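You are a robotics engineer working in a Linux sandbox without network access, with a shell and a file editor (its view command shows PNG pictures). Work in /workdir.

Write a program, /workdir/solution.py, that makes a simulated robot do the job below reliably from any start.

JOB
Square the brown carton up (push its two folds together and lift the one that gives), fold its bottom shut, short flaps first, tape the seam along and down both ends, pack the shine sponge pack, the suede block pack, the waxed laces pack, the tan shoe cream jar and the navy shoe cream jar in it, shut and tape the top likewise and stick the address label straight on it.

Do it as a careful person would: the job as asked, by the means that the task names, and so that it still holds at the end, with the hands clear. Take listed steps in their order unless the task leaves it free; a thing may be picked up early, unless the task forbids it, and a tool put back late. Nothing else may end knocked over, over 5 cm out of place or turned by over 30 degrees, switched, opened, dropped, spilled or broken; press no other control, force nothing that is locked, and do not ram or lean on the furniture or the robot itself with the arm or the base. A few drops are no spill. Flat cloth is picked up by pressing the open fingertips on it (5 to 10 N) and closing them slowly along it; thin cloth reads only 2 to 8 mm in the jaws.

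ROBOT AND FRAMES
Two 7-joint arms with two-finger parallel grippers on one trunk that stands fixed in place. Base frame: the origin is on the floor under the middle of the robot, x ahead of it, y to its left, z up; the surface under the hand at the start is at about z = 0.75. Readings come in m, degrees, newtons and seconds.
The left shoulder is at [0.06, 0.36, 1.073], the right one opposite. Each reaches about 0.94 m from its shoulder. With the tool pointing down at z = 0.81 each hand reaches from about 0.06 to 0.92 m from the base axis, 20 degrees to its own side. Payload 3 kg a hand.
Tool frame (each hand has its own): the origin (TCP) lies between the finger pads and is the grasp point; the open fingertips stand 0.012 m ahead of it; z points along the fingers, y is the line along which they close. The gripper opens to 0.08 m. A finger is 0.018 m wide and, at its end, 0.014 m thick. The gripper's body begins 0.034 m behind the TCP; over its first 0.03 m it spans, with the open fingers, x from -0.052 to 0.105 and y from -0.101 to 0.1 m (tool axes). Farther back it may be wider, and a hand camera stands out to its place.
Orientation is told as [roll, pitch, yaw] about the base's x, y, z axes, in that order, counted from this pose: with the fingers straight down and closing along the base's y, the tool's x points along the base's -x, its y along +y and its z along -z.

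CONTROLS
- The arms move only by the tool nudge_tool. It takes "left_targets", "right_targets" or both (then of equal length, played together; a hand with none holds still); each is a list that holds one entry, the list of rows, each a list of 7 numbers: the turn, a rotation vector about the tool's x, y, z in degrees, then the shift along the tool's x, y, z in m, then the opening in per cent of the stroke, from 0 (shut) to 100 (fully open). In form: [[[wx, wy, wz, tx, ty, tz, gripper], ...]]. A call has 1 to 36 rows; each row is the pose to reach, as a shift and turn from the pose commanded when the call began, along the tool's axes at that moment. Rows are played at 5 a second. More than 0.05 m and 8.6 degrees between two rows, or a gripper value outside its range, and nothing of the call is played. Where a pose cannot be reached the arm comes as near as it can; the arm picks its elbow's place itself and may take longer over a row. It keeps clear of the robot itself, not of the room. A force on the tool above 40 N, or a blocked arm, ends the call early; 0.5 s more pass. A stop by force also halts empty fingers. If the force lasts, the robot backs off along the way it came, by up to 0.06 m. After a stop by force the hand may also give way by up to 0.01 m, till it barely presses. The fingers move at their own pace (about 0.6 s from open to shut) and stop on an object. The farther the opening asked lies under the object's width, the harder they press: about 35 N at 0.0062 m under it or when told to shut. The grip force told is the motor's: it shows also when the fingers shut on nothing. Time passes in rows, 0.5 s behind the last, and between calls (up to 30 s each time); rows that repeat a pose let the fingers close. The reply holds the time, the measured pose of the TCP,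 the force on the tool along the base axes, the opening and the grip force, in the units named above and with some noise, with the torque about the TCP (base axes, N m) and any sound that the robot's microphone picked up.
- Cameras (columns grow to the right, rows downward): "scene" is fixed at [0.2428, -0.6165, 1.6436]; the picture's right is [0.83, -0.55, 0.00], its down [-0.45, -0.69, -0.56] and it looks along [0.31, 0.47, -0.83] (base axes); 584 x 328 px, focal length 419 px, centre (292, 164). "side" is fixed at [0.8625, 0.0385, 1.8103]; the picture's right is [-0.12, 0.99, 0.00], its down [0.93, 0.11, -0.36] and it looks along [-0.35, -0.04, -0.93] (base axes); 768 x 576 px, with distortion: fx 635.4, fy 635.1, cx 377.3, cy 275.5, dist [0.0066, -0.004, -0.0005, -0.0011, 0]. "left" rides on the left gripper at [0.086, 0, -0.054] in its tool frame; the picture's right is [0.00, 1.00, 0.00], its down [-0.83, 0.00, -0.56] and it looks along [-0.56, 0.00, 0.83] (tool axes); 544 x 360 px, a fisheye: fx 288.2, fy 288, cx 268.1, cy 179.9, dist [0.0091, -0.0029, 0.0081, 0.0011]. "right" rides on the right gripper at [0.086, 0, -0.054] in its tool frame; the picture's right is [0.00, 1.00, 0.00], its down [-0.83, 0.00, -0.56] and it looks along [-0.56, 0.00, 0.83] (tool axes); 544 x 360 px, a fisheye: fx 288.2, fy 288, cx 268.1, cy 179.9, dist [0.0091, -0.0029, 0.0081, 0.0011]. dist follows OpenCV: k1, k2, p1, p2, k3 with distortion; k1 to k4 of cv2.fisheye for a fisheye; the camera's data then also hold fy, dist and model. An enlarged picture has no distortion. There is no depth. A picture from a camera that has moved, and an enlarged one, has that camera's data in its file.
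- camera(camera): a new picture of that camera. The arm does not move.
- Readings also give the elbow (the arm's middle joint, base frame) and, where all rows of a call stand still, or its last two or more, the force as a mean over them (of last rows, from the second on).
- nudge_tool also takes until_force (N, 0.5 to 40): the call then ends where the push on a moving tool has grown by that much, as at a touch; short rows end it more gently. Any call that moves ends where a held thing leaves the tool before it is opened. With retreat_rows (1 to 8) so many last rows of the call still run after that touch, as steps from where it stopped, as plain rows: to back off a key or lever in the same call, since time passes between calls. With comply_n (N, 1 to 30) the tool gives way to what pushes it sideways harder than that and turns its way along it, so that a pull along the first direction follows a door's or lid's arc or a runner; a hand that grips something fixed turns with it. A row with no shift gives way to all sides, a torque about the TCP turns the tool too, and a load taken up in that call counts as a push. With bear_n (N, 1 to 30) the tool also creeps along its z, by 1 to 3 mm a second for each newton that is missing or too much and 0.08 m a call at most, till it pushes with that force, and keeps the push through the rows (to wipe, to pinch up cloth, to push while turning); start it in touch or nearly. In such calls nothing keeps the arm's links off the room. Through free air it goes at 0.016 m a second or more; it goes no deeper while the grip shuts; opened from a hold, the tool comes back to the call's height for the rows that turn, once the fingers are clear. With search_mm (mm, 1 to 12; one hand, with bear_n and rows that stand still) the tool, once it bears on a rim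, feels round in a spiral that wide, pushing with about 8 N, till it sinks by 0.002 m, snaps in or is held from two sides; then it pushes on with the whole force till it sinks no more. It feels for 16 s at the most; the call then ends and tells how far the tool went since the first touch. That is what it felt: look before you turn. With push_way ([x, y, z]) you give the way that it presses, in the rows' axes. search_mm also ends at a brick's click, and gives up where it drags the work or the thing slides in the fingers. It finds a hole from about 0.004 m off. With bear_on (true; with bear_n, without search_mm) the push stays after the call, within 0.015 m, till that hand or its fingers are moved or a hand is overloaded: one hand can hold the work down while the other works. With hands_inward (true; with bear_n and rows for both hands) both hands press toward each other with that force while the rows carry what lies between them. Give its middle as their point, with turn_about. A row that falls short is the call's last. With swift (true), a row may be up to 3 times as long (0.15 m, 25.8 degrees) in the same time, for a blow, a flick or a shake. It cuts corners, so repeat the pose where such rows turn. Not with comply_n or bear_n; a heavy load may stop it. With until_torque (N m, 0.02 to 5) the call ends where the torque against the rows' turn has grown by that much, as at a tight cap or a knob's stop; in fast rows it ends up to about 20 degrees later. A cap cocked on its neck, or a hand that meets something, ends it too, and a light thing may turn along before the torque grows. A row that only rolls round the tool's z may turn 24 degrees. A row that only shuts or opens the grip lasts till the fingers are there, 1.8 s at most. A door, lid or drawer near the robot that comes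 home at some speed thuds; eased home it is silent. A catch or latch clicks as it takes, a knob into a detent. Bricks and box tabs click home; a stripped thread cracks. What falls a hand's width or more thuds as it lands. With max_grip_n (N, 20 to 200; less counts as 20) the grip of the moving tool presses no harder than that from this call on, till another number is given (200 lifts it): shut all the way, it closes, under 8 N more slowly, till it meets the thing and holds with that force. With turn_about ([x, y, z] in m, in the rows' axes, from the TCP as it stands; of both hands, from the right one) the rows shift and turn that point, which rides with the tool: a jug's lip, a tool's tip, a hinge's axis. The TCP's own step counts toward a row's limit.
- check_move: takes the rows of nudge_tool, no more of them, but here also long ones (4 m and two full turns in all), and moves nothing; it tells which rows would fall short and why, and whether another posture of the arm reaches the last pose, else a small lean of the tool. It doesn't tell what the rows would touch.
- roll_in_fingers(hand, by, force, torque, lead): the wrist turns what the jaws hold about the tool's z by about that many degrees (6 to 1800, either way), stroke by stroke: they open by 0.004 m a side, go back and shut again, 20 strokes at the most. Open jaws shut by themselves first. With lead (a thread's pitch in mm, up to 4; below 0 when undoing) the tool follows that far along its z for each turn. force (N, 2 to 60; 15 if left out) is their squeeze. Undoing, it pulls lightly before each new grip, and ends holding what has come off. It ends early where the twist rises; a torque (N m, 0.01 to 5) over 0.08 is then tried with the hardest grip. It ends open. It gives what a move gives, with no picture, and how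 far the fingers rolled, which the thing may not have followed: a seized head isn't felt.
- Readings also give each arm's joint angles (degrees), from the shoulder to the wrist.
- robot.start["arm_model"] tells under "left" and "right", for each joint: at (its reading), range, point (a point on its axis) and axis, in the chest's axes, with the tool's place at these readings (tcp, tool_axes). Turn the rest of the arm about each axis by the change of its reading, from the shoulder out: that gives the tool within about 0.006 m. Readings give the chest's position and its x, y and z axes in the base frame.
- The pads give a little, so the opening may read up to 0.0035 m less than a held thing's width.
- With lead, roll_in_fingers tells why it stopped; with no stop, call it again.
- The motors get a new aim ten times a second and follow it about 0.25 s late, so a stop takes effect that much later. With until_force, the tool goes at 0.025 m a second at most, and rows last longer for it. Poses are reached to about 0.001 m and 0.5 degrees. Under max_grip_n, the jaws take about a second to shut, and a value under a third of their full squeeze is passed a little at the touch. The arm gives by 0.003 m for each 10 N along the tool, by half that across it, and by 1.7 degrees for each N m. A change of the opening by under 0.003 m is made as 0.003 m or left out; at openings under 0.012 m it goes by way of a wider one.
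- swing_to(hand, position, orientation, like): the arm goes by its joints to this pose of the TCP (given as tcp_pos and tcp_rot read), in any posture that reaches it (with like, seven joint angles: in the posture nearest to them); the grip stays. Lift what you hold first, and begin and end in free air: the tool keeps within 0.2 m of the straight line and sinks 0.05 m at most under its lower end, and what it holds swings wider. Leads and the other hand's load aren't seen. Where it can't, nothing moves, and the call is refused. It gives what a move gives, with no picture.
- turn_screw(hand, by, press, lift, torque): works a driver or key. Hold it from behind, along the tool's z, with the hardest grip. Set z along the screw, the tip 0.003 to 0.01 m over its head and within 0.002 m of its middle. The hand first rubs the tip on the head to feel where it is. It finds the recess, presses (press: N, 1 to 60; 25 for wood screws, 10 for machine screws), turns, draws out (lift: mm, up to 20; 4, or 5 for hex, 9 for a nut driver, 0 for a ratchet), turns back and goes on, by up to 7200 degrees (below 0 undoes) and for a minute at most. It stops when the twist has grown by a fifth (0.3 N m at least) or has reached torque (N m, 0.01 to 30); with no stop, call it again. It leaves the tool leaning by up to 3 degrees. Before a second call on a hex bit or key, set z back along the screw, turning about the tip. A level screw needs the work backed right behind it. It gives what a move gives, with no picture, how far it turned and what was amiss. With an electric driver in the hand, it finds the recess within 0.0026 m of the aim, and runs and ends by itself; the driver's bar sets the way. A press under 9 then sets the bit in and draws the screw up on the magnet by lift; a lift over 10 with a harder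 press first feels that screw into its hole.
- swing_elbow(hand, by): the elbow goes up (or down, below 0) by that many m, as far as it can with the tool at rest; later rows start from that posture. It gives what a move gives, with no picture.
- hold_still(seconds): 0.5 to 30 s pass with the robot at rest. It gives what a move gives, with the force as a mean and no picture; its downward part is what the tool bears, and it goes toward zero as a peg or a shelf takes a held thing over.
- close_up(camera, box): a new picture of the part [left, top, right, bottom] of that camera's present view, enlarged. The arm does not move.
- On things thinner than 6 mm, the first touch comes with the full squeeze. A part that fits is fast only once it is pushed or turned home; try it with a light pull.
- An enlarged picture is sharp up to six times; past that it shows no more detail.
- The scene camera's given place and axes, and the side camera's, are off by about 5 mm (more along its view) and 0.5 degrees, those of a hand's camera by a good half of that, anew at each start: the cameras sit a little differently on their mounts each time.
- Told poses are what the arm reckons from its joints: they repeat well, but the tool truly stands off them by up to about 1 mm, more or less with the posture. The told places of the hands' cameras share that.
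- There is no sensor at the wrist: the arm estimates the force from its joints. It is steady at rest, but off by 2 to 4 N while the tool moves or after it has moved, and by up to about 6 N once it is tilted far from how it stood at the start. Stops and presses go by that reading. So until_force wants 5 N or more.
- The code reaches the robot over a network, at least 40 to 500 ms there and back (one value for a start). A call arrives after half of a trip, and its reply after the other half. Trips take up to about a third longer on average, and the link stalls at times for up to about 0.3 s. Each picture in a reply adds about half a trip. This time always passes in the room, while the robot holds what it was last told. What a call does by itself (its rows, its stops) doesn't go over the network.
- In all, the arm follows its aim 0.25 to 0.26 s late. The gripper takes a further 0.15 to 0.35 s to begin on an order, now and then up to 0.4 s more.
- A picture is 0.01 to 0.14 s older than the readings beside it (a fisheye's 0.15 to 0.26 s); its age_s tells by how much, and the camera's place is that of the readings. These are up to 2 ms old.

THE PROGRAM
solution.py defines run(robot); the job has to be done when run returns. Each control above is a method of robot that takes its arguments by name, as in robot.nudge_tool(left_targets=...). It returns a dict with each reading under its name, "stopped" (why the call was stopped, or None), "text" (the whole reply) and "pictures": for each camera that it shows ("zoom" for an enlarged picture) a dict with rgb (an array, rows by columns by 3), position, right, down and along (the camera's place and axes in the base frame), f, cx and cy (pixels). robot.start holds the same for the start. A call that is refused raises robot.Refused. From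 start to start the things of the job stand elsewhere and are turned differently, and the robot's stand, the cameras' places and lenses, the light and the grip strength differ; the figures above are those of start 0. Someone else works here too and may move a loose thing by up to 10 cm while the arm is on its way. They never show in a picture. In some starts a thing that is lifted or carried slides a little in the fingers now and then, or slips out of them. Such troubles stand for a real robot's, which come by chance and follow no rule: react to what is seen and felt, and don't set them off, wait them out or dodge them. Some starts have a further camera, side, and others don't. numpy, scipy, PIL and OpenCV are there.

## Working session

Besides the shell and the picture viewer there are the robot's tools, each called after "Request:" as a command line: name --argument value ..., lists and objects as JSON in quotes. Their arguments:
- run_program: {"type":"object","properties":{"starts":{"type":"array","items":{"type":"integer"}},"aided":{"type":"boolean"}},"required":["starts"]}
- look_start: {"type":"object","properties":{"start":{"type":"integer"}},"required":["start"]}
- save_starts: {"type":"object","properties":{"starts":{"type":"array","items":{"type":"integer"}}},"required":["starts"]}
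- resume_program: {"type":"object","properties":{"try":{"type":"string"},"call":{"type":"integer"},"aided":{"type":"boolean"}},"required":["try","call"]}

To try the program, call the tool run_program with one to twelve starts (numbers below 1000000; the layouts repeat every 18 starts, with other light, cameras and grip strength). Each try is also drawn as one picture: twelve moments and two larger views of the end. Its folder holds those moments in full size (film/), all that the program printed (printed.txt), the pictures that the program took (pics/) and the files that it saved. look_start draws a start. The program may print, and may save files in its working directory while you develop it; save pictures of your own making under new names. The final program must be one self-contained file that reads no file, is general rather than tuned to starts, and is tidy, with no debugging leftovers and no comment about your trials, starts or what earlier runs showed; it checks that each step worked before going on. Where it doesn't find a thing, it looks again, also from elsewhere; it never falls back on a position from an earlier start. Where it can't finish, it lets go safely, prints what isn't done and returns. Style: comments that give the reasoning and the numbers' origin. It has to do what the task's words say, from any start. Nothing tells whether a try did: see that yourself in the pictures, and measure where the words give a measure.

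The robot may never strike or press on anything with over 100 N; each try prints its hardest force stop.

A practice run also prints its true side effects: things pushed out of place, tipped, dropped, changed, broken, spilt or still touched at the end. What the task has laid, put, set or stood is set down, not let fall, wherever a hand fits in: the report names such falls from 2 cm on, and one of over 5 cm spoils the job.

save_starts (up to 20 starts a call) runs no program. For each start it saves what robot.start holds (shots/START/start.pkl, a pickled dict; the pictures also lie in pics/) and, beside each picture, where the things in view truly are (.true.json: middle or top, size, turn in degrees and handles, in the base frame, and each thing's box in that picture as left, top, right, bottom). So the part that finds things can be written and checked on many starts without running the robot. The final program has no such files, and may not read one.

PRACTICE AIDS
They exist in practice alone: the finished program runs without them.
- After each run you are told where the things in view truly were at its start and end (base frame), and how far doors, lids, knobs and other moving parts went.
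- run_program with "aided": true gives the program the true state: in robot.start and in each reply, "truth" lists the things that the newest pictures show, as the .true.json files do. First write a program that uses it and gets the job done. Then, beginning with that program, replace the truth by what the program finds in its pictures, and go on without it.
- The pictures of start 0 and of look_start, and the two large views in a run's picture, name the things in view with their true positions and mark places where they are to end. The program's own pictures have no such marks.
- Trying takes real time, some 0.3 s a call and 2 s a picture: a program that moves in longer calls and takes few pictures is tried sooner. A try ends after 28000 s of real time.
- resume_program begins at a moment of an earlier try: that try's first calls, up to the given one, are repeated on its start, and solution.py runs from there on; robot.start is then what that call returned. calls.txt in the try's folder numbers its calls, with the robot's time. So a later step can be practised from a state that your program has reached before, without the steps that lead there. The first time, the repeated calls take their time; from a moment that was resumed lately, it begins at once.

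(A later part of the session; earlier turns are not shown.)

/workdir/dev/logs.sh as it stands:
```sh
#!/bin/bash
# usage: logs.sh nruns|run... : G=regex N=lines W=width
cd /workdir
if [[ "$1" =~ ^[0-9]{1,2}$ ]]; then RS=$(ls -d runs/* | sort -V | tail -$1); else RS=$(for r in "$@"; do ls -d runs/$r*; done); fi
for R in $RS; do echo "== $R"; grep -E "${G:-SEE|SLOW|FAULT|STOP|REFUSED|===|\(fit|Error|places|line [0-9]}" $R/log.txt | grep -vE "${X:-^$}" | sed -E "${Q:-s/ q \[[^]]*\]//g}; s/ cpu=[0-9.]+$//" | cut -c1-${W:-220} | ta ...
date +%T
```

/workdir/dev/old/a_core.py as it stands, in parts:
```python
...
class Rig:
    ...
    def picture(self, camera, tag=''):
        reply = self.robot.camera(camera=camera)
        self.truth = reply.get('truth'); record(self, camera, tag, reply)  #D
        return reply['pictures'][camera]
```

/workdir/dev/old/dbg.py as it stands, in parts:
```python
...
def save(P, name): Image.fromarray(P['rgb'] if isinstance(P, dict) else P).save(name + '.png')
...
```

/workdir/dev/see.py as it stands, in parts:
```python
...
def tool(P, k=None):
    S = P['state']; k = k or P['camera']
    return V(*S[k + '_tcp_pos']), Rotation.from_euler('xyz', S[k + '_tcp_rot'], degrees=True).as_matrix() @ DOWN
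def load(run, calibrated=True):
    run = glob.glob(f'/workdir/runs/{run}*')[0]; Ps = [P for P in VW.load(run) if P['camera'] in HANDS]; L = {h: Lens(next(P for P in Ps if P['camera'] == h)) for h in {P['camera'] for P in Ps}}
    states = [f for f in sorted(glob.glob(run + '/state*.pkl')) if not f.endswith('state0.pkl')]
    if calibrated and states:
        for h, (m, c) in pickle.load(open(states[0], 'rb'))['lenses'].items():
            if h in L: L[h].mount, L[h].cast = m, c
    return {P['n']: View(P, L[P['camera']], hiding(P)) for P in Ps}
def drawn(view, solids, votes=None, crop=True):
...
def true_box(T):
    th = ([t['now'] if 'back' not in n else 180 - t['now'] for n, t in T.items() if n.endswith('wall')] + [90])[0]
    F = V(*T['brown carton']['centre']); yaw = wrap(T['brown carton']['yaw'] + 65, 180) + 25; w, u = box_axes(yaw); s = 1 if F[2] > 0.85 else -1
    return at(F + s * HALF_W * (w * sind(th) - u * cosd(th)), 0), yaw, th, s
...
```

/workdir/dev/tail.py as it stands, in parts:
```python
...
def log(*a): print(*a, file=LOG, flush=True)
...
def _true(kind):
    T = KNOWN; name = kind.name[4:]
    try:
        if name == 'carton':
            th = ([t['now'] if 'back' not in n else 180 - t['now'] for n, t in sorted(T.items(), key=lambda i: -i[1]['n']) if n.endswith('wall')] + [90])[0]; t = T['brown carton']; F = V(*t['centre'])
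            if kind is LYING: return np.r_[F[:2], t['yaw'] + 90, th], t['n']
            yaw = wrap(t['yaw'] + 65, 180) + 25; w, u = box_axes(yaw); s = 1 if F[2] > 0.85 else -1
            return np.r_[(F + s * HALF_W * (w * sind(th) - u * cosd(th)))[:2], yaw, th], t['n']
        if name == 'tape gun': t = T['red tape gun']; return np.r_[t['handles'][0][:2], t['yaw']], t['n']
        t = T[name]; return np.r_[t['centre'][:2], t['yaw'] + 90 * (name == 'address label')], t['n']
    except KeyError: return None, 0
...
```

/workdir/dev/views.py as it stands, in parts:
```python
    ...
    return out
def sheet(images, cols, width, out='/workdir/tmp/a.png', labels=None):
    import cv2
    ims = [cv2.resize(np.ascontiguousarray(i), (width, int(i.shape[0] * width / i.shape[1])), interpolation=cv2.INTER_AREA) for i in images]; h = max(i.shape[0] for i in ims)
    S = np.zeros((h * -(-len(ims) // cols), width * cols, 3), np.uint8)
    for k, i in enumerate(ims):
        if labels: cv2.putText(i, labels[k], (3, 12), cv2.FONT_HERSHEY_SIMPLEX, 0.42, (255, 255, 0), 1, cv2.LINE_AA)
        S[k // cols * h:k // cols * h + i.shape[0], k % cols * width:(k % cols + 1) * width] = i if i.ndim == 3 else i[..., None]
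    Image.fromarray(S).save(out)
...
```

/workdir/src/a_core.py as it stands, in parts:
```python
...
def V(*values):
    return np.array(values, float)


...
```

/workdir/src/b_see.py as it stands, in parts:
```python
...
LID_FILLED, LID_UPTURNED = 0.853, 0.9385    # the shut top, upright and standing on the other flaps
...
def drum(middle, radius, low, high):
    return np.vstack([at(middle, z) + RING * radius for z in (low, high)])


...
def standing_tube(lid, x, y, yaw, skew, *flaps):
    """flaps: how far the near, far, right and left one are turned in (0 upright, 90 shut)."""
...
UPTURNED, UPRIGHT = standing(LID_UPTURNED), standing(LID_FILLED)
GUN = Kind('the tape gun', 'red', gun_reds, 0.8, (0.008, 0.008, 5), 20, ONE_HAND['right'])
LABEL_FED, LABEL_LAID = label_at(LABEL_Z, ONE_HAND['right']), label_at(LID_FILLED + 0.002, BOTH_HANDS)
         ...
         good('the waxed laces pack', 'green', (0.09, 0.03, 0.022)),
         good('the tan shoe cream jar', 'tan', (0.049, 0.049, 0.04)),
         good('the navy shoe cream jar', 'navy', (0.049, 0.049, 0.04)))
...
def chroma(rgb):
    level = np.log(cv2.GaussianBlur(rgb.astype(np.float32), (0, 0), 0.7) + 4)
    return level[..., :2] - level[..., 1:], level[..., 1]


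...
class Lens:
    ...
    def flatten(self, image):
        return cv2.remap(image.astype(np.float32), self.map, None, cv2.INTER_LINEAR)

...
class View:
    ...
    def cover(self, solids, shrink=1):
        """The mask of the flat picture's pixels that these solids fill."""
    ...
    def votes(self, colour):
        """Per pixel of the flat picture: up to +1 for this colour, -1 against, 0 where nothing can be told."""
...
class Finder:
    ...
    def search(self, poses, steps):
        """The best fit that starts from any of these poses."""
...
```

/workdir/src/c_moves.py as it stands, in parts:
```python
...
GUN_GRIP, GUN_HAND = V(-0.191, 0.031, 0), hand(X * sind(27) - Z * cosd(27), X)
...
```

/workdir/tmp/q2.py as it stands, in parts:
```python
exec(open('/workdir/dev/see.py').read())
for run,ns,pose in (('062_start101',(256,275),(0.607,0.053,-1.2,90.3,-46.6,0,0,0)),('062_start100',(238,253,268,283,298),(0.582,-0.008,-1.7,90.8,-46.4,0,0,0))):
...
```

```bash
cd /workdir; G='FAULT|STOP|SLOW|REFUSED' W=300 dev/logs.sh 062_start101; head -c 1500 runs/063_start105/calls.txt; grep -n "left the tool" runs/*/log.txt | cut -c1-60 | head -30
```

```text
== runs/062_start101
[236] nudge pack:1189 t=579.6 STOP stopped in row 4 (left hand): the held thing left the tool; the commanded pose is now the measured o  | l [0.697,0.338,0.841] [0,0,88] F [0,0,-1] T [0.2,-0.1,-0.1] w 0.042
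[236] FAULT _failed:1614 a move did not get through (stopped in row 4 (left hand): the held thing left the tool; the commanded pose is now the measured one) 
[238] nudge pack:1197 t=585.2 STOP stopped in row 7 (left hand): the force on the tool changed by as much as was asked; the commanded p  | l [0.698,0.337,0.807] [0,0,88] F [0,0,-1] T [0.0,-0.2,0.1] w 0.0
[256] FAULT _failed:1614 the carton has moved carton/U (0.540,0.055) -0.8 90.1 -46.3 0.427 1.376 2.3 q=0.22  err -66.1,0.1mm 0.2 0.8 leftt=1,frontt=1,backt=-48,rightt=0
[275] FAULT _failed:1614 the carton has moved carton/U (0.542,0.055) -0.5 90.3 -46.6 0.906 0.983 2.1 q=0.26  err -64.1,0.0mm 0.5 1.0 leftt=1,frontt=1,backt=-48,rightt=0
[277] nudge pack:1197 t=682.2 STOP stopped in row 8 (left hand): the force on the tool changed by as much as was asked; the commanded p  | l [0.695,0.337,0.792] [0,0,89] F [0,0,1] T [0.1,0.0,0.1] w 0.0468
[292] nudge pack:1189 t=716.8 STOP stopped in row 4 (left hand): the held thing left the tool; the commanded pose is now the measured o  | l [0.695,0.337,0.841] [0,0,88] F [0,0,-1] T [-0.0,-0.1,-0.1] w 0.0418
[292] FAULT _failed:1614 a move did not get through (stopped in row 4 (left hand): the held thing left the tool; the commanded pose is now the measured one) 
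[294] nudge pack:1197 t=722.3 STOP stopped in row 7 (left hand): the force on the tool changed by as much as was asked; the commanded p  | l [0.695,0.338,0.807] [0,0,89] F [0,-1,2] T [0.2,-0.2,0.0] w 0.0
[301] FAULT _failed:1614 a move did not get through (stopped in row 4 (left hand): the held thing left the tool; the commanded pose is now the measured one) 
15:20:35
1 4.4 s swing_to
2 8.4 s swing_to
3 10.6 s swing_to
4 13.2 s swing_to
5 13.6 s camera
6 14.2 s camera
7 18.0 s swing_to
8 18.5 s camera
9 20.4 s swing_to
10 20.9 s camera
11 23.4 s swing_to
12 23.8 s camera
13 26.6 s swing_to
14 27.1 s camera
15 32.2 s swing_to
16 35.4 s swing_to
17 35.8 s camera
18 37.9 s swing_to
19 38.3 s camera
20 40.7 s swing_to
21 41.1 s camera
22 44.0 s swing_to
23 44.5 s camera
24 49.8 s swing_to
25 52.3 s swing_to
26 54.9 s swing_to
27 55.4 s camera
28 55.9 s camera
29 57.0 s hold_still
30 59.4 s swing_to
31 61.2 s swing_to
32 63.7 s nudge_tool
33 64.2 s camera
34 64.7 s camera
35 66.1 s nudge_tool
36 68.5 s nudge_tool
37 72.8 s nudge_tool
38 74.0 s nudge_tool
39 76.8 s swing_to
40 79.4 s swing_to
41 79.8 s camera
42 80.3 s camera
43 82.5 s swing_to
44 84.5 s swing_to
45 86.1 s nudge_tool
46 86.5 s camera
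47 87.0 s camera
48 88.5 s nudge_tool
49 89.6 s nudge_tool
50 91.8 s nudge_tool
51 98.8 s nudge_tool
52 101.3 s hold_still
53 103.9 s nudge_tool
54 105.5 s nudge_tool
55 113.2 s nudge_tool
56 119.6 s nudge_tool
57 126.1 s hold_still
58 130.9 s nudge_tool
59 132.9 s nudge_tool
60 134.6 s swing_to
61 136.5 s swing_to
62 137.0 s camera
63 137.4 s camera
64 138.7 s hold_still
65 141.0 s swing_to
66 143.2 s swing_to
67 143.6 s camera
68 147.4 s nudge_tool
69 148.6 s nudge_tool
70 151.0 s nudge_tool
71 153.3 s nudge_tool
72 159.7 s nudge_tool
73 162.5 s nudge_tool
74 165.4 s nudge_tool
75 168.2 s swing_to
76 170.8 s swing_to
77 171.3 s camera
78 171.8 s cruns/062_start101/log.txt:292:[236] nudge pack:1189 t=579.6 
runs/062_start101/log.txt:293:[236] FAULT _failed:1614 a mov
runs/062_start101/log.txt:360:[292] nudge pack:1189 t=716.8 
runs/062_start101/log.txt:361:[292] FAULT _failed:1614 a mov
runs/062_start101/log.txt:372:[301] FAULT _failed:1614 a mov
runs/063_start104/log.txt:185:[145] nudge tape:1168 t=325.6 
runs/063_start105/log.txt:294:[237] nudge pack:1214 t=508.8 
runs/063_start105/log.txt:333:[268] nudge pack:1214 t=570.1 
```

```bash
cd /workdir; grep -E "SEE fit act:1529" runs/063_*/log.txt | grep -E "tan|navy" | sed -E 's/runs.063_start//; s/.log.txt//; s/ cpu.*//; s/SEE fit act:1529//; s/shoe cream jar//' | cut -c1-90; python3 - <<'E'
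exec(open('/workdir/dev/see.py').read())
from PIL import Image
import re
ims=[]
for r in ('063_start103','063_start111','063_start107'):
    L=load(r); run=glob.glob(f'/workdir/runs/{r}')[0]
    ns=[int(l[1:l.index(']')]) for l in open(run+'/log.txt') if 'SEE fit act:1529 tan' in l][:1]
    m=[int(l[1:l.index(']')]) for l in open(run+'/log.txt') if 'SEE find act:1523 tan' in l][:1]
    for n in ns+m: ims.append(L[n].picture['rgb'])
im=np.vstack([np.hstack(ims[i:i+2]) for i in (0,2,4)])
Image.fromarray(im).save('/workdir/tmp/a.png')
E
```

```text
103:[288]  tan  (0.511,-0.099) -0.8 q=0.05  err -24.1,-50.3mm 1.2
104:[318]  tan  (0.608,-0.053) -2.1 q=0.11  err -8.8,5.4mm 0.9
104:[333]  navy  (0.617,-0.058) -2.1 q=0.52  err -1.6,0.1mm 0.9
106:[298]  tan  (0.613,-0.108) -0.4 q=0.15  err -7.4,4.7mm -4.4
106:[313]  navy  (0.619,-0.112) -0.4 q=0.53  err -2.3,-0.2mm -4.4
107:[288]  tan  (0.531,-0.054) -1.0 q=0.36  err -3.6,0.1mm -0.0
107:[303]  navy  (0.535,-0.055) -1.0 q=0.50  err -1.1,-0.3mm -0.0
108:[288]  tan  (0.529,0.001) -0.6 q=0.39  err -3.4,1.9mm 4.4
108:[303]  navy  (0.532,-0.000) -0.6 q=0.54  err -1.7,-0.3mm 4.4
109:[288]  tan  (0.524,-0.100) 0.6 q=0.17  err -6.7,2.5mm 0.6
109:[303]  navy  (0.531,-0.103) 0.6 q=0.51  err -0.1,-0.7mm 0.6
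110:[288]  tan  (0.553,0.043) -0.5 q=0.20  err -9.1,4.5mm -1.5
110:[303]  navy  (0.561,0.039) -0.5 q=0.56  err -2.3,-0.0mm -0.5
111:[287]  tan  (0.520,-0.005) 0.9 q=0.08  err -10.9,7.0mm -0.1
112:[288]  tan  (0.532,0.020) -0.9 q=0.36  err -5.1,1.3mm 0.1
112:[303]  navy  (0.535,0.018) -0.9 q=0.56  err -3.2,-0.7mm 0.1
113:[301]  tan  (0.530,0.053) -1.2 q=0.17  err -7.6,7.5mm 6.8
113:[316]  navy  (0.535,0.046) -1.2 q=0.46  err -1.5,0.5mm 3.8
114:[287]  tan  (0.531,0.009) -0.7 q=0.32  err -4.9,1.6mm -6.7
114:[302]  navy  (0.534,0.007) -0.7 q=0.53  err -1.8,0.1mm -2.7
```

View /workdir/tmp/a.png

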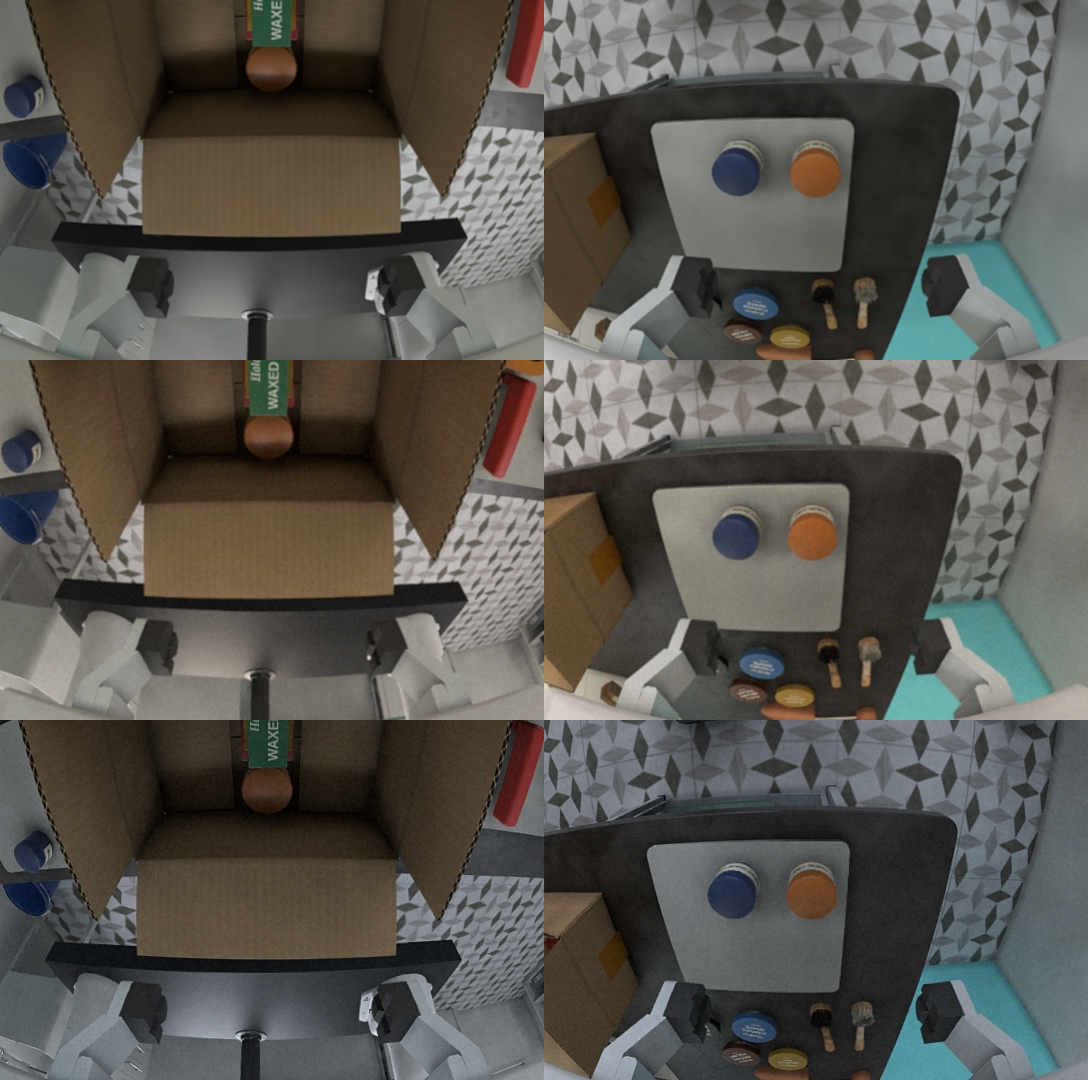

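```bash
cd /workdir; python3 - <<'E'
exec(open('/workdir/dev/see.py').read())
import json
def stats(v, mask):
    t=chroma(v.picture['rgb'])[0]-v.lens.cast
    a,b=v.lens.flatten(t[...,0])[mask],v.lens.flatten(t[...,1])[mask]
    h=np.degrees(np.arctan2(b,a)); s=np.hypot(a,b)
    return f'hue {np.percentile(h,[10,50,90]).round()} s {np.percentile(s,[10,50,90]).round(2)}'
for r in range(103,115):
    if r==105: continue
    run=f'/workdir/runs/063_start{r}'; L=load(f'063_start{r}')
    n=[int(l[1:l.index(']')]) for l in open(run+'/log.txt') if 'SEE fit act:1529 tan' in l][0]
    m=[int(l[1:l.index(']')]) for l in open(run+'/log.txt') if 'SEE find act:1523 tan' in l][0]
    out=[]
    for k in (n,m):
        v=L[k]; T=v.picture['truth']; T=T if isinstance(T,dict) else {t['name']:t for t in T}
        c=V(*T['tan shoe cream jar']['centre']); top=(0.794 if k==n else 0.799)
        mask=v.cover([drum(c,0.021,top,top)])>0
        out.append(stats(v,mask&(v.known>0)))
        if k==n:
            ring=(v.cover([drum(c,0.07,top,top)])>0)&~(v.cover([drum(c,0.03,0.754,top),drum(c+X*0.08,0.055,0.754,0.84)])>0)
            out.append(stats(v,ring&(v.known>0)))
    print(r,' | '.join(out))
E
```

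```text
103 hue [31. 43. 53.] s [0.37 0.57 0.81] | hue [54. 58. 60.] s [0.34 0.54 0.62] | hue [49. 51. 53.] s [0.7  0.77 0.83]
104 hue [38. 46. 52.] s [0.46 0.62 0.79] | hue [54. 58. 60.] s [0.37 0.48 0.59] | hue [46. 51. 54.] s [0.62 0.77 0.85]
106 hue [34. 44. 53.] s [0.42 0.58 0.75] | hue [54. 58. 60.] s [0.34 0.49 0.57] | hue [47. 50. 52.] s [0.66 0.73 0.79]
107 hue [37. 44. 51.] s [0.49 0.61 0.77] | hue [48. 56. 62.] s [0.38 0.45 0.53] | hue [46. 49. 51.] s [0.64 0.71 0.78]
108 hue [41. 47. 54.] s [0.51 0.68 0.84] | hue [54. 57. 59.] s [0.36 0.42 0.5 ] | hue [46. 51. 53.] s [0.63 0.76 0.83]
109 hue [39. 45. 53.] s [0.48 0.63 0.81] | hue [55. 58. 62.] s [0.39 0.46 0.54] | hue [47. 50. 52.] s [0.66 0.75 0.81]
110 hue [35. 43. 51.] s [0.4  0.56 0.72] | hue [55. 57. 60.] s [0.33 0.46 0.56] | hue [47. 51. 53.] s [0.64 0.75 0.81]
111 hue [34. 42. 53.] s [0.39 0.55 0.81] | hue [51. 57. 62.] s [0.39 0.51 0.61] | hue [47. 50. 53.] s [0.64 0.74 0.82]
112 hue [38. 46. 51.] s [0.49 0.66 0.77] | hue [51. 57. 62.] s [0.35 0.41 0.48] | hue [46. 48. 50.] s [0.66 0.7  0.76]
113 hue [39. 47. 54.] s [0.47 0.65 0.81] | hue [53. 57. 60.] s [0.37 0.47 0.56] | hue [48. 51. 54.] s [0.68 0.77 0.85]
114 hue [39. 46. 52.] s [0.49 0.62 0.78] | hue [55. 58. 62.] s [0.36 0.44 0.53] | hue [44. 49. 52.] s [0.57 0.71 0.79]
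```

```bash
cd /workdir; grep -hE "SEE confirm lay_label" runs/06[23]_*/log.txt | cut -c1-120; grep -hE "SEE fit stick_label" runs/06[23]_*/log.txt | cut -c1-120; python3 - <<'E'
exec(open('/workdir/dev/see.py').read())
from PIL import Image
ims=[]
for r in ('063_start113','063_start107','063_start106','063_start109'):
    L=load(r); run=glob.glob(f'/workdir/runs/{r}')[0]
    n=[int(l[1:l.index(']')]) for l in open(run+'/log.txt') if 'confirm lay_label' in l or 'FAULT confirm:757 the carton' in l][0]
    v=L[n]; T=v.picture['truth']; T=T if isinstance(T,dict) else {t['name']:t for t in T}
    c,yaw,th,s=true_box(T)
    ims.append(cv2.resize(drawn(v,standing_tube(LID_FILLED,c[0],c[1],yaw,90,90,90,90,90),v.votes('card'),crop=False)[120:570],None,fx=0.7,fy=0.7,interpolation=cv2.INTER_AREA))
im=np.vstack([np.hstack(ims[i:i+2]) for i in (0,2)])
Image.fromarray(im).save('/workdir/tmp/a.png')
E
```

```text
[413] SEE confirm lay_label:1243 carton/U (0.573,-0.047) 50.3 91.3 85.5 84.9 90.3 92.2 q=0.62  err -0.7,0.4mm 0.3 2.2 le
[453] SEE confirm lay_label:1269 carton/U (0.651,-0.041) 49.6 93.0 85.7 89.5 90.8 91.6 q=0.41  err 1.3,0.2mm -0.4 5.0 le
[424] SEE confirm lay_label:1269 carton/U (0.656,-0.065) 50.3 92.3 86.0 84.9 89.9 91.0 q=0.51  err -1.0,-2.8mm 0.3 3.8 l
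[413] SEE confirm lay_label:1269 carton/U (0.572,-0.054) 50.5 91.0 85.9 85.0 89.8 91.6 q=0.58  err -0.6,-1.8mm 0.5 1.8 b
[414] SEE confirm lay_label:1269 carton/U (0.571,-0.050) 50.4 90.3 84.3 86.9 92.4 92.0 q=0.54  err -3.9,2.3mm -0.6 0.8 l
[414] SEE confirm lay_label:1269 carton/U (0.573,-0.049) 50.9 91.0 87.1 89.3 89.9 90.2 q=0.52  err -3.0,1.9mm -0.1 1.7 l
[414] SEE confirm lay_label:1269 carton/U (0.575,-0.051) 50.4 90.1 85.5 86.3 92.4 92.2 q=0.54  err 0.6,0.4mm 0.4 0.7 lef
[421] SEE fit stick_label:1527 address label (0.551,-0.084) 139.9 q=0.75  err -1.6,0.1mm -0.1 cpu=0.1
[437] SEE fit stick_label:1531 address label (0.551,-0.084) 139.6 q=0.76  err -1.6,-0.1mm -0.4 cpu=0.1
[461] SEE fit stick_label:1552 address label (0.632,-0.078) 138.8 q=0.75  err 1.1,-0.3mm -0.2 cpu=0.1
[477] SEE fit stick_label:1556 address label (0.632,-0.079) 138.6 q=0.76  err 1.2,-0.6mm -0.4 cpu=0.1
[432] SEE fit stick_label:1552 address label (0.640,-0.100) 138.5 q=0.76  err -0.1,-2.0mm -0.5 cpu=0.1
[448] SEE fit stick_label:1556 address label (0.640,-0.100) 139.0 q=0.76  err -0.3,-1.9mm -0.0 cpu=0.1
[421] SEE fit stick_label:1552 address label (0.553,-0.087) 139.2 q=0.73  err 0.5,-0.9mm -0.8 cpu=0.1
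[437] SEE fit stick_label:1556 address label (0.552,-0.087) 139.5 q=0.74  err -1.3,-1.2mm -0.5 cpu=0.1
[422] SEE fit stick_label:1552 address label (0.552,-0.086) 139.8 q=0.75  err 0.0,0.2mm -0.2 cpu=0.1
[438] SEE fit stick_label:1556 address label (0.552,-0.086) 140.0 q=0.75  err 0.0,-0.7mm -0.0 cpu=0.1
[422] SEE fit stick_label:1552 address label (0.554,-0.088) 140.8 q=0.77  err -0.5,-0.5mm -0.2 cpu=0.1
[438] SEE fit stick_label:1556 address label (0.554,-0.087) 140.6 q=0.77  err -0.5,-1.2mm -0.4 cpu=0.1
[422] SEE fit stick_label:1552 address label (0.552,-0.090) 139.9 q=0.76  err -0.9,-0.6mm -0.1 cpu=0.1
[438] SEE fit stick_label:1556 address label (0.552,-0.090) 139.9 q=0.76  err -0.7,-0.6mm -0.1 cpu=0.1
```

View /workdir/tmp/a.png

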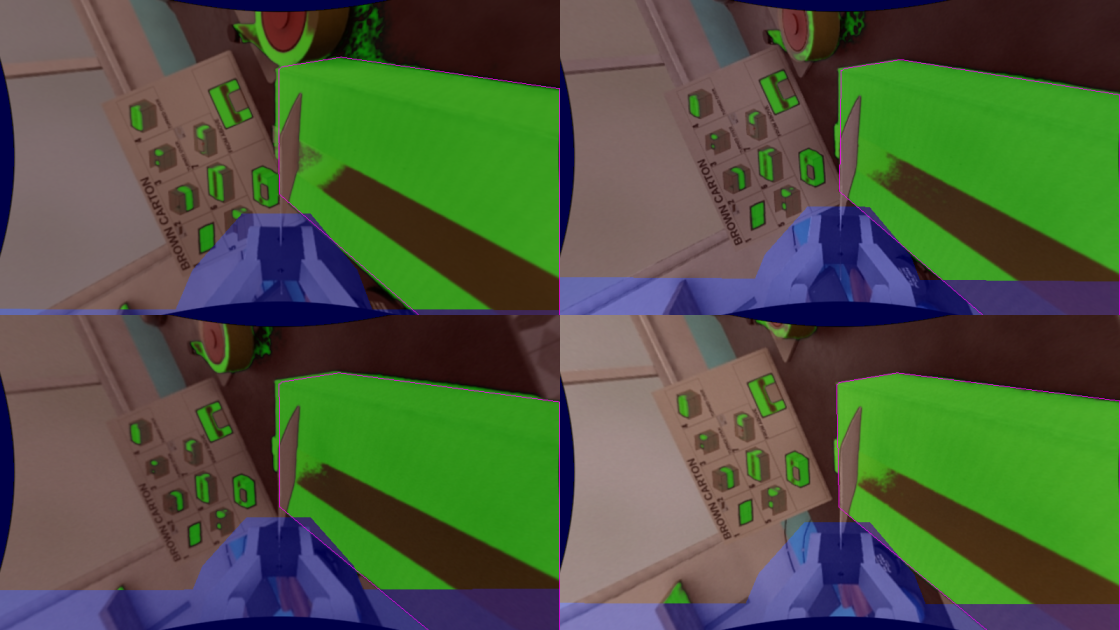

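```bash
cd /workdir; f(){ awk -v a=$2 -v b=$3 '{n=substr($1,2)+0} n>=a&&n<=b' runs/$1/log.txt | sed -E 's/ q \[[^]]*\]//g; s/ cpu=[0-9.]+$//' | cut -c1-170; }; f 063_start104 140 175 | grep -v "pic "; grep -E "SEE (slip|tape)" runs/063_*/log.txt | grep slip | sed -E 's/runs.063_start//; s/.log.txt//; s/ cpu.*//; s/SEE slip tape:1170//' | tr '\n' ' '; python3 - <<'E'
exec(open('/workdir/dev/see.py').read())
from PIL import Image
L=load('063_start104'); run='/workdir/runs/063_start104'
ns=[int(l[1:l.index(']')]) for l in open(run+'/log.txt') if ('tape gun' in l and 'SEE' in l)]
ns=[n for n in ns if n>145][:4]; print(ns)
ims=[L[n].picture['rgb'] for n in ns]
Image.fromarray(np.vstack([np.hstack(ims[:2]),np.hstack(ims[2:4])])).save('/workdir/tmp/a.png')
E
```

```text
[140] SEE confirm take_gun:1078 tape gun (0.666,-0.338) -0.9 q=0.69  err 1.5,-0.1mm 0.1
[141] nudge take_gun:1079 t=319.7   | r [0.708,-0.338,0.792] [0,27,179] F [1,0,0] T [0.2,0.0,0.2] w 0.0358
[142] nudge take_gun:1080 t=321.8   | r [0.707,-0.338,0.791] [0,27,179] F [2,0,0] T [0.2,0.2,0.1] w 0.0218
[144] nudge tape:1167 t=324.0   | r [0.707,-0.338,0.83] [0,27,179] F [1,-1,-5] T [0.2,0.3,0.2] w 0.0218
[145] nudge tape:1168 t=325.6 STOP stopped in row 5 (right hand): the held thing left the tool; the commanded pose is now the measured   | r [0.708,-0.339,0.996] [0,27,17
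[145] FAULT tape:1168 a thing slipped out of the jaws 
[146] nudge let_go:1321 t=327.5   | l [0.55,0.42,1.13] [0,0,0] F [2,-2,-1] T [0.4,0.2,-0.2] w 0.08 | r [0.708,-0.338,0.996] [0,27,179] F [1,0,-1] T [0.3,0.1,0.3] w 0.02
[147] nudge let_go:1323 t=329.2   | r [0.685,-0.339,1.08] [0,27,179] F [-1,-1,-2] T [0.3,-0.2,0.2] w 0.02
[148] swing tape_seam:1480 t=333.1   | r [0.545,-0.192,1.28] [0,-2,52] F [1,0,-2] T [0.3,0.1,0.1] w 0.02
[149] swing tape_seam:1480 t=335.4   | l [0.546,0.095,1.279] [0,-2,-52] F [2,0,1] T [0.3,0.1,-0.1] w 0.08
[151] SEE find tape_seam:1480 carton/D (0.658,-0.049) 49.3 88.7 49.0 48.3 89.7 90.5 q=0.72  err 1.2,-0.3mm 0.3 0.7 rightb=90,leftb=89,backb=49,frontb=47
[152] swing tape_seam:1480 t=339.9   | r [0.776,-0.208,1.068] [0,-14,115] F [0,1,-1] T [0.1,-0.2,0.1] w 0.02
[154] swing see_gun:1455 t=343.8   | l [0.55,0.42,1.13] [0,0,0] F [1,-1,1] T [0.2,0.0,-0.2] w 0.08
[155] swing see_gun:1456 t=347.8   | r [0.608,-0.338,0.982] [0,4,0] F [-2,1,-2] T [0.1,-0.3,0.1] w 0.02
[156]   (fit tape gun (0.764,-0.252) -22.0 q=0.34  err 130.4,99.2mm -57.0)
[157] swing see_gun:1456 t=351.3   | r [0.68,-0.338,1.109] [0,29,0] F [0,-2,-1] T [0.5,-0.2,-0.2] w 0.02
[158] SEE find see_gun:1456 tape gun (0.636,-0.354) 37.0 q=0.72  err 2.5,-2.6mm 2.0
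[158] SEE fit see_gun:1457 address label (0.684,-0.508) -1.0 q=0.72  err 0.9,-0.6mm -0.0
[159] swing shift_gun:1060 t=355.2   | r [0.67,-0.328,1.01] [0,0,37] F [0,1,-1] T [0.1,-0.1,0.0] w 0.02
[160] nudge shift_gun:1061 t=356.7   | r [0.67,-0.328,0.889] [0,0,37] F [0,1,-1] T [0.0,0.1,0.0] w 0.044
[161] SEE confirm shift_gun:1062 tape gun (0.635,-0.350) 36.2 q=0.45  err 1.3,1.0mm 1.2
[162] nudge shift_gun:1063 t=361.3   | r [0.67,-0.328,0.809] [0,0,37] F [0,1,0] T [0.2,-0.1,0.2] w 0.044
[163] nudge shift_gun:1064 t=363.2   | r [0.67,-0.328,0.809] [0,0,37] F [-4,-2,3] T [0.0,-0.4,0.2] w 0.0224
[164] nudge shift_gun:1066 t=364.5   | r [0.661,-0.317,0.809] [0,0,37] F [1,0,0] T [0.1,-0.2,-0.0] w 0.0221
[165] nudge shift_gun:1067 t=367.2   | r [0.661,-0.317,1.009] [0,0,37] F [-2,-1,-1] T [0.3,-0.3,-0.0] w 0.0361
[166] swing see_gun:1456 t=369.0   | r [0.578,-0.353,0.982] [0,4,0] F [0,0,0] T [0.3,-0.1,0.1] w 0.0361
[167] SEE find see_gun:1456 tape gun (0.628,-0.342) 38.1 q=0.72  err 1.6,-1.0mm 1.1
[167] SEE fit see_gun:1457 address label (0.684,-0.506) -1.4 q=0.69  err 0.5,0.5mm -0.4
[168] swing take_gun:1076 t=375.7   | r [0.66,-0.316,0.991] [0,27,-142] F [1,1,0] T [0.2,0.1,0.2] w 0.0361
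[169] nudge take_gun:1077 t=377.4   | r [0.661,-0.316,0.861] [0,27,-142] F [-1,0,-2] T [0.4,-0.2,0.1] w 0.0361
[170] SEE confirm take_gun:1078 tape gun (0.626,-0.341) 36.4 q=0.53  err 0.4,0.5mm -0.6
[171] nudge take_gun:1079 t=381.6   | r [0.66,-0.316,0.791] [0,27,-144] F [2,1,1] T [-0.0,0.1,0.2] w 0.0361
[172] nudge take_gun:1080 t=383.6   | r [0.66,-0.316,0.792] [0,27,-144] F [-2,-2,4] T [-0.1,-0.3,-0.0] w 0.0221
[174] nudge tape:1167 t=385.8   | r [0.659,-0.315,0.831] [0,27,-144] F [0,0,-4] T [-0.1,0.2,0.1] w 0.0218
[175] nudge tape:1168 t=393.3   | r [0.844,-0.209,1.151] [21,-62,31] F [2,1,-6] T [0.5,-0.2,0.2] w 0.0218
103:[146]  [0.     2.8979] 104:[176]  [ 0.     -0.4145] 104:[401]  [ 0.    -0.025] 105:[146]  [-5.0000e-04  2.7009e+00] 106:[146]  [-3.000e-04  4.766e-01] 106:[372]  [-5.000e-04  7.344e-01] 107:[146]  [-0.      0.4969] 107:[362]  [-5.000e-04  8.727e-01] 108:[146]  [-0.      0.2262] 108:[362]  [0.     0.1558] 109:[146]  [-2.000e-04  4.165e-01] 109:[362]  [-2.000e-04  4.377e-01] 110:[146]  [-0.     0.018] 111:[146]  [0.     0.1219] 112:[146]  [-0.      0.5937] 112:[362]  [-2.000e-04  4.128e-01] 113:[146]  [-0.0002  0.0253] 113:[375]  [-0.      0.0866] 114:[146]  [-6.0000e-04  3.6757e+00] [158, 161, 167, 170]
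```

View /workdir/tmp/a.png

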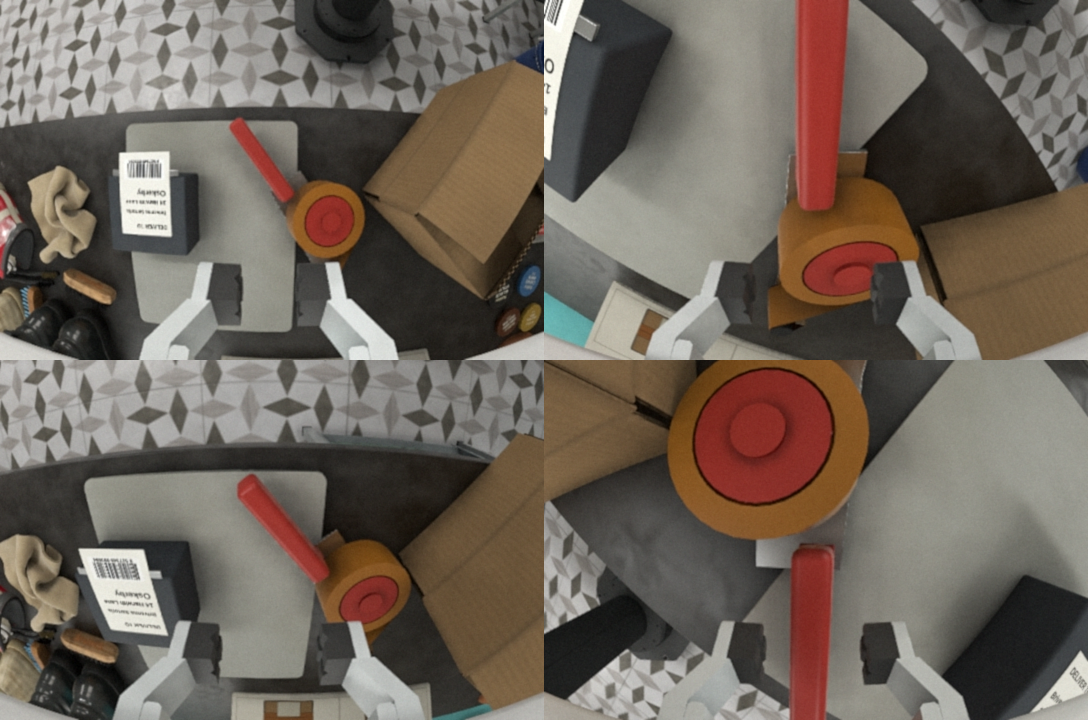

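```bash
cd /workdir; python3 - <<'E'
exec(open('/workdir/dev/see.py').read())
from PIL import Image
ims=[]
for r in (103,105,114,107):
    L=load(f'063_start{r}'); run=f'/workdir/runs/063_start{r}'
    lines=open(run+'/log.txt').read().split('\n')
    n=[int(l[1:l.index(']')]) for l in lines if 'SEE slip' in l][0]
    for k in (n-3,n):
        P=L[k].picture; p,R=tool(P); T=P['truth']; T=T if isinstance(T,dict) else {t['name']:t for t in T}
        g=T.get('red tape gun')
        if g: 
            A=R@GUN_HAND.T
            print(r,k,'centre',((V(*g['centre'])-p)@A).round(4),'handle',((V(*g['handles'][0][:3])-p)@A).round(4))
    print([l[l.index('w 0'):][:8] for l in lines if 'take_gun:1080' in l], [l for l in open(run+'/calls.txt')][141].strip())
    m=[int(l[1:l.index(']')]) for l in lines if 'SEE find tape_seam' in l][0]
    ims.append(L[m].picture['rgb'][40:330,100:460])
Image.fromarray(np.hstack(ims[:3])).save('/workdir/tmp/a.png')
E
grep -n "grip_force\|grip force" dev/tail.py | head -3; grep -E "tape:116[78]|take_gun:10(79|80)" runs/063_start{103,105,114,107}/log.txt | cut -c6-170 | head -16
```

```text
103 143 centre [ 0.0512  0.0174 -0.0029] handle [-0.0418 -0.0002 -0.0033]
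103 146 centre [ 0.0523  0.0177 -0.0048] handle [-0.0412  0.0007 -0.0003]
['w 0.022 '] 142 308.2 s nudge_tool
105 143 centre [ 0.0518  0.0172 -0.0026] handle [-0.0418  0.     -0.0028]
105 146 centre [ 0.0512  0.0176 -0.0049] handle [-0.0422 -0.0002 -0.0015]
['w 0.022 '] 142 306.3 s nudge_tool
114 143 centre [ 0.0511  0.0176 -0.0028] handle [-0.0417  0.0005 -0.003 ]
114 146 centre [ 0.051   0.0166 -0.0055] handle [-0.0425 -0.0003 -0.001 ]
['w 0.0221'] 142 329.2 s nudge_tool
107 143 centre [ 0.0514  0.0178 -0.0027] handle [-0.0419  0.0002 -0.003 ]
107 146 centre [ 0.0514  0.0179 -0.0016] handle [-0.042   0.0004 -0.0019]
['w 0.0219', 'w 0.0219'] 142 304.8 s nudge_tool
063_start103/log.txt:[141] nudge take_gun:1079 t=306.2   | r [0.644,-0.35,0.791] [0,27,-175] F [0,-2,0] T [0.2,0.1,0.2] w 0.0357 q [-75,79,70,125,-116,50,-124]
063_start103/log.txt:[142] nudge take_gun:1080 t=308.2   | r [0.644,-0.35,0.791] [0,27,-175] F [-3,-5,4] T [0.3,0.3,0.2] w 0.022 q [-75,79,70,125,-116,50,-124]
063_start103/log.txt:[144] nudge tape:1167 t=310.1   | r [0.643,-0.349,0.831] [0,27,-175] F [0,-2,-4] T [0.1,0.2,-0.1] w 0.022 q [-77,76,74,127,-111,52,-126]
063_start103/log.txt:[145] nudge tape:1168 t=316.9   | r [0.766,-0.206,1.151] [21,-62,31] F [-1,-5,-3] T [0.3,0.1,0.1] w 0.022 q [-61,68,89,106,-44,22,-18]
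063_start105/log.txt:[141] nudge take_gun:1079 t=304.4   | r [0.611,-0.341,0.791] [0,27,179] F [2,-1,-1] T [0.2,0.3,0.1] w 0.0357 q [-77,78,71,131,-121,54,-113]
063_start105/log.txt:[142] nudge take_gun:1080 t=306.3   | r [0.611,-0.341,0.791] [0,27,179] F [2,-1,0] T [0.2,0.8,-0.1] w 0.022 q [-77,78,71,131,-121,54,-113]
063_start105/log.txt:[144] nudge tape:1167 t=308.2   | r [0.611,-0.341,0.831] [0,27,179] F [2,-1,-7] T [0.0,0.4,0.0] w 0.022 q [-79,75,75,133,-115,56,-114]
063_start105/log.txt:[145] nudge tape:1168 t=314.7   | r [0.768,-0.205,1.151] [21,-62,32] F [2,-2,-5] T [-0.0,-0.0,0.1] w 0.022 q [-60,73,91,105,-50,25,-15]
063_start114/log.txt:[141] nudge take_gun:1079 t=327.1   | r [0.634,-0.297,0.791] [0,27,179] F [-2,-1,1] T [-0.1,-0.0,0.2] w 0.036 q [-69,78,71,127,-120,56,-110]
063_start114/log.txt:[142] nudge take_gun:1080 t=329.2   | r [0.634,-0.297,0.791] [0,27,179] F [-2,0,1] T [-0.1,0.1,0.2] w 0.0221 q [-69,78,71,127,-119,56,-110]
063_start114/log.txt:[144] nudge tape:1167 t=331.6   | r [0.633,-0.296,0.831] [0,27,179] F [-2,0,-5] T [-0.2,0.3,0.2] w 0.0221 q [-71,76,75,129,-114,57,-111]
063_start114/log.txt:[145] nudge tape:1168 t=338.4   | r [0.77,-0.202,1.151] [20,-62,33] F [-2,-2,-5] T [-0.2,0.2,0.3] w 0.0218 q [-59,76,93,103,-54,28,-14]
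063_start114/log.txt:[356] nudge take_gun:1079 t=811.6 STOP stopped in row 7 (right hand): the force on the tool changed by as much as was asked; the commanded   | r
063_start114/log.txt:[356] FAULT take_gun:1079 the fingers met something on their way 
063_start114/log.txt:[371] nudge take_gun:1079 t=847.3 STOP stopped in row 7 (right hand): the force on the tool changed by as much as was asked; the commanded   | r
063_start114/log.txt:[371] FAULT take_gun:1079 the fingers met something on their way 
```

View /workdir/tmp/a.png

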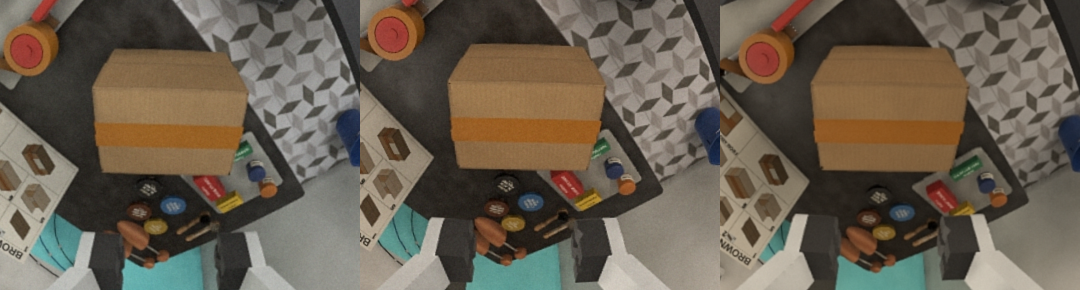

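```bash
cd /workdir; python3 - <<'E'
import re,glob,numpy as np
w=np.array([np.cos(np.radians(50)),np.sin(np.radians(50))]); u=np.array([-w[1],w[0]])
for f in sorted(glob.glob('runs/06[23]_*/log.txt')):
    T=open(f).read(); out=[]
    m=re.search(r"'work_place': \[([-\d.]+), ([-\d.]+)",T)
    if not m: continue
    wp=np.array([float(m[1]),float(m[2])])
    for k in 'DU':
        P=[np.array([float(a)-float(c)/1e3,float(b)-float(d)/1e3]) for a,b,c,d in re.findall(r"SEE find (?:shut|tape_seam|stick_label):\d+ carton/"+k+r" \(([-\d.]+),([-\d.]+)\).*?err ([-\d.]+),([-\d.]+)mm",T)]
        out.append(k+' '+' '.join(f'({(p-wp)@w*1e3:.0f},{(p-wp)@u*1e3:.0f})' for p in P[:5]))
    g=re.findall(r"SEE confirm take_gun:\d+ tape gun \(([-\d.]+),([-\d.]+)\)",T)
    print(f[14:17],wp,'gun dy',round(wp[1]-float(g[0][1]),3) if g else '', ' | '.join(out))
E
```

```text
100 [ 0.58  -0.045] gun dy 0.264 D  | U 
101 [0.601 0.003] gun dy 0.24 D  | U 
103 [ 0.58  -0.045] gun dy 0.308 D (1,0) (-1,-0) (-0,-0) | U 
104 [ 0.655 -0.045] gun dy 0.293 D (-0,-2) (-1,-3) (-2,-4) (0,-5) | U (-2,6) (-2,7) (-1,6) (0,8) (0,8)
105 [ 0.58  -0.045] gun dy 0.295 D (2,-0) (-3,-1) (1,-1) | U 
106 [ 0.665 -0.057] gun dy 0.342 D (-0,-1) (-2,-1) (0,-1) | U (-3,3) (-9,3) (-9,3) (-9,10) (-8,9)
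107 [ 0.58  -0.045] gun dy 0.31 D (2,0) (-2,1) (-1,-0) | U (-1,1) (-10,1) (-10,2) (-10,5) (-10,5)
108 [ 0.58  -0.045] gun dy 0.255 D (2,0) (-2,-0) (1,-0) | U (1,1) (-10,1) (-9,-0) (-8,8) (-8,9)
109 [ 0.58  -0.045] gun dy 0.371 D (2,-1) (-1,-1) (-0,-4) | U (0,1) (-7,2) (-6,-1) (-7,7) (-6,8)
110 [0.611 0.001] gun dy 0.24 D (2,-2) (-1,-1) (5,3) | U (1,0) (-9,1) (-7,5) (-7,7) (-7,8)
111 [ 0.58  -0.045] gun dy 0.262 D (-1,-3) (-2,-2) (-1,-4) | U 
112 [ 0.58  -0.045] gun dy 0.268 D (1,-0) (-2,-0) (1,-0) | U (2,0) (-9,1) (-8,0) (-8,6) (-8,6)
113 [0.58  0.009] gun dy 0.241 D (1,2) (-1,1) (1,0) | U (0,4) (-8,4) (-6,4) (-7,4) (-7,5)
114 [ 0.58  -0.045] gun dy 0.251 D (2,-0) (-3,0) (-0,-0) | U (1,2) (-10,1) (-9,2) (-9,0) (-8,1)
```

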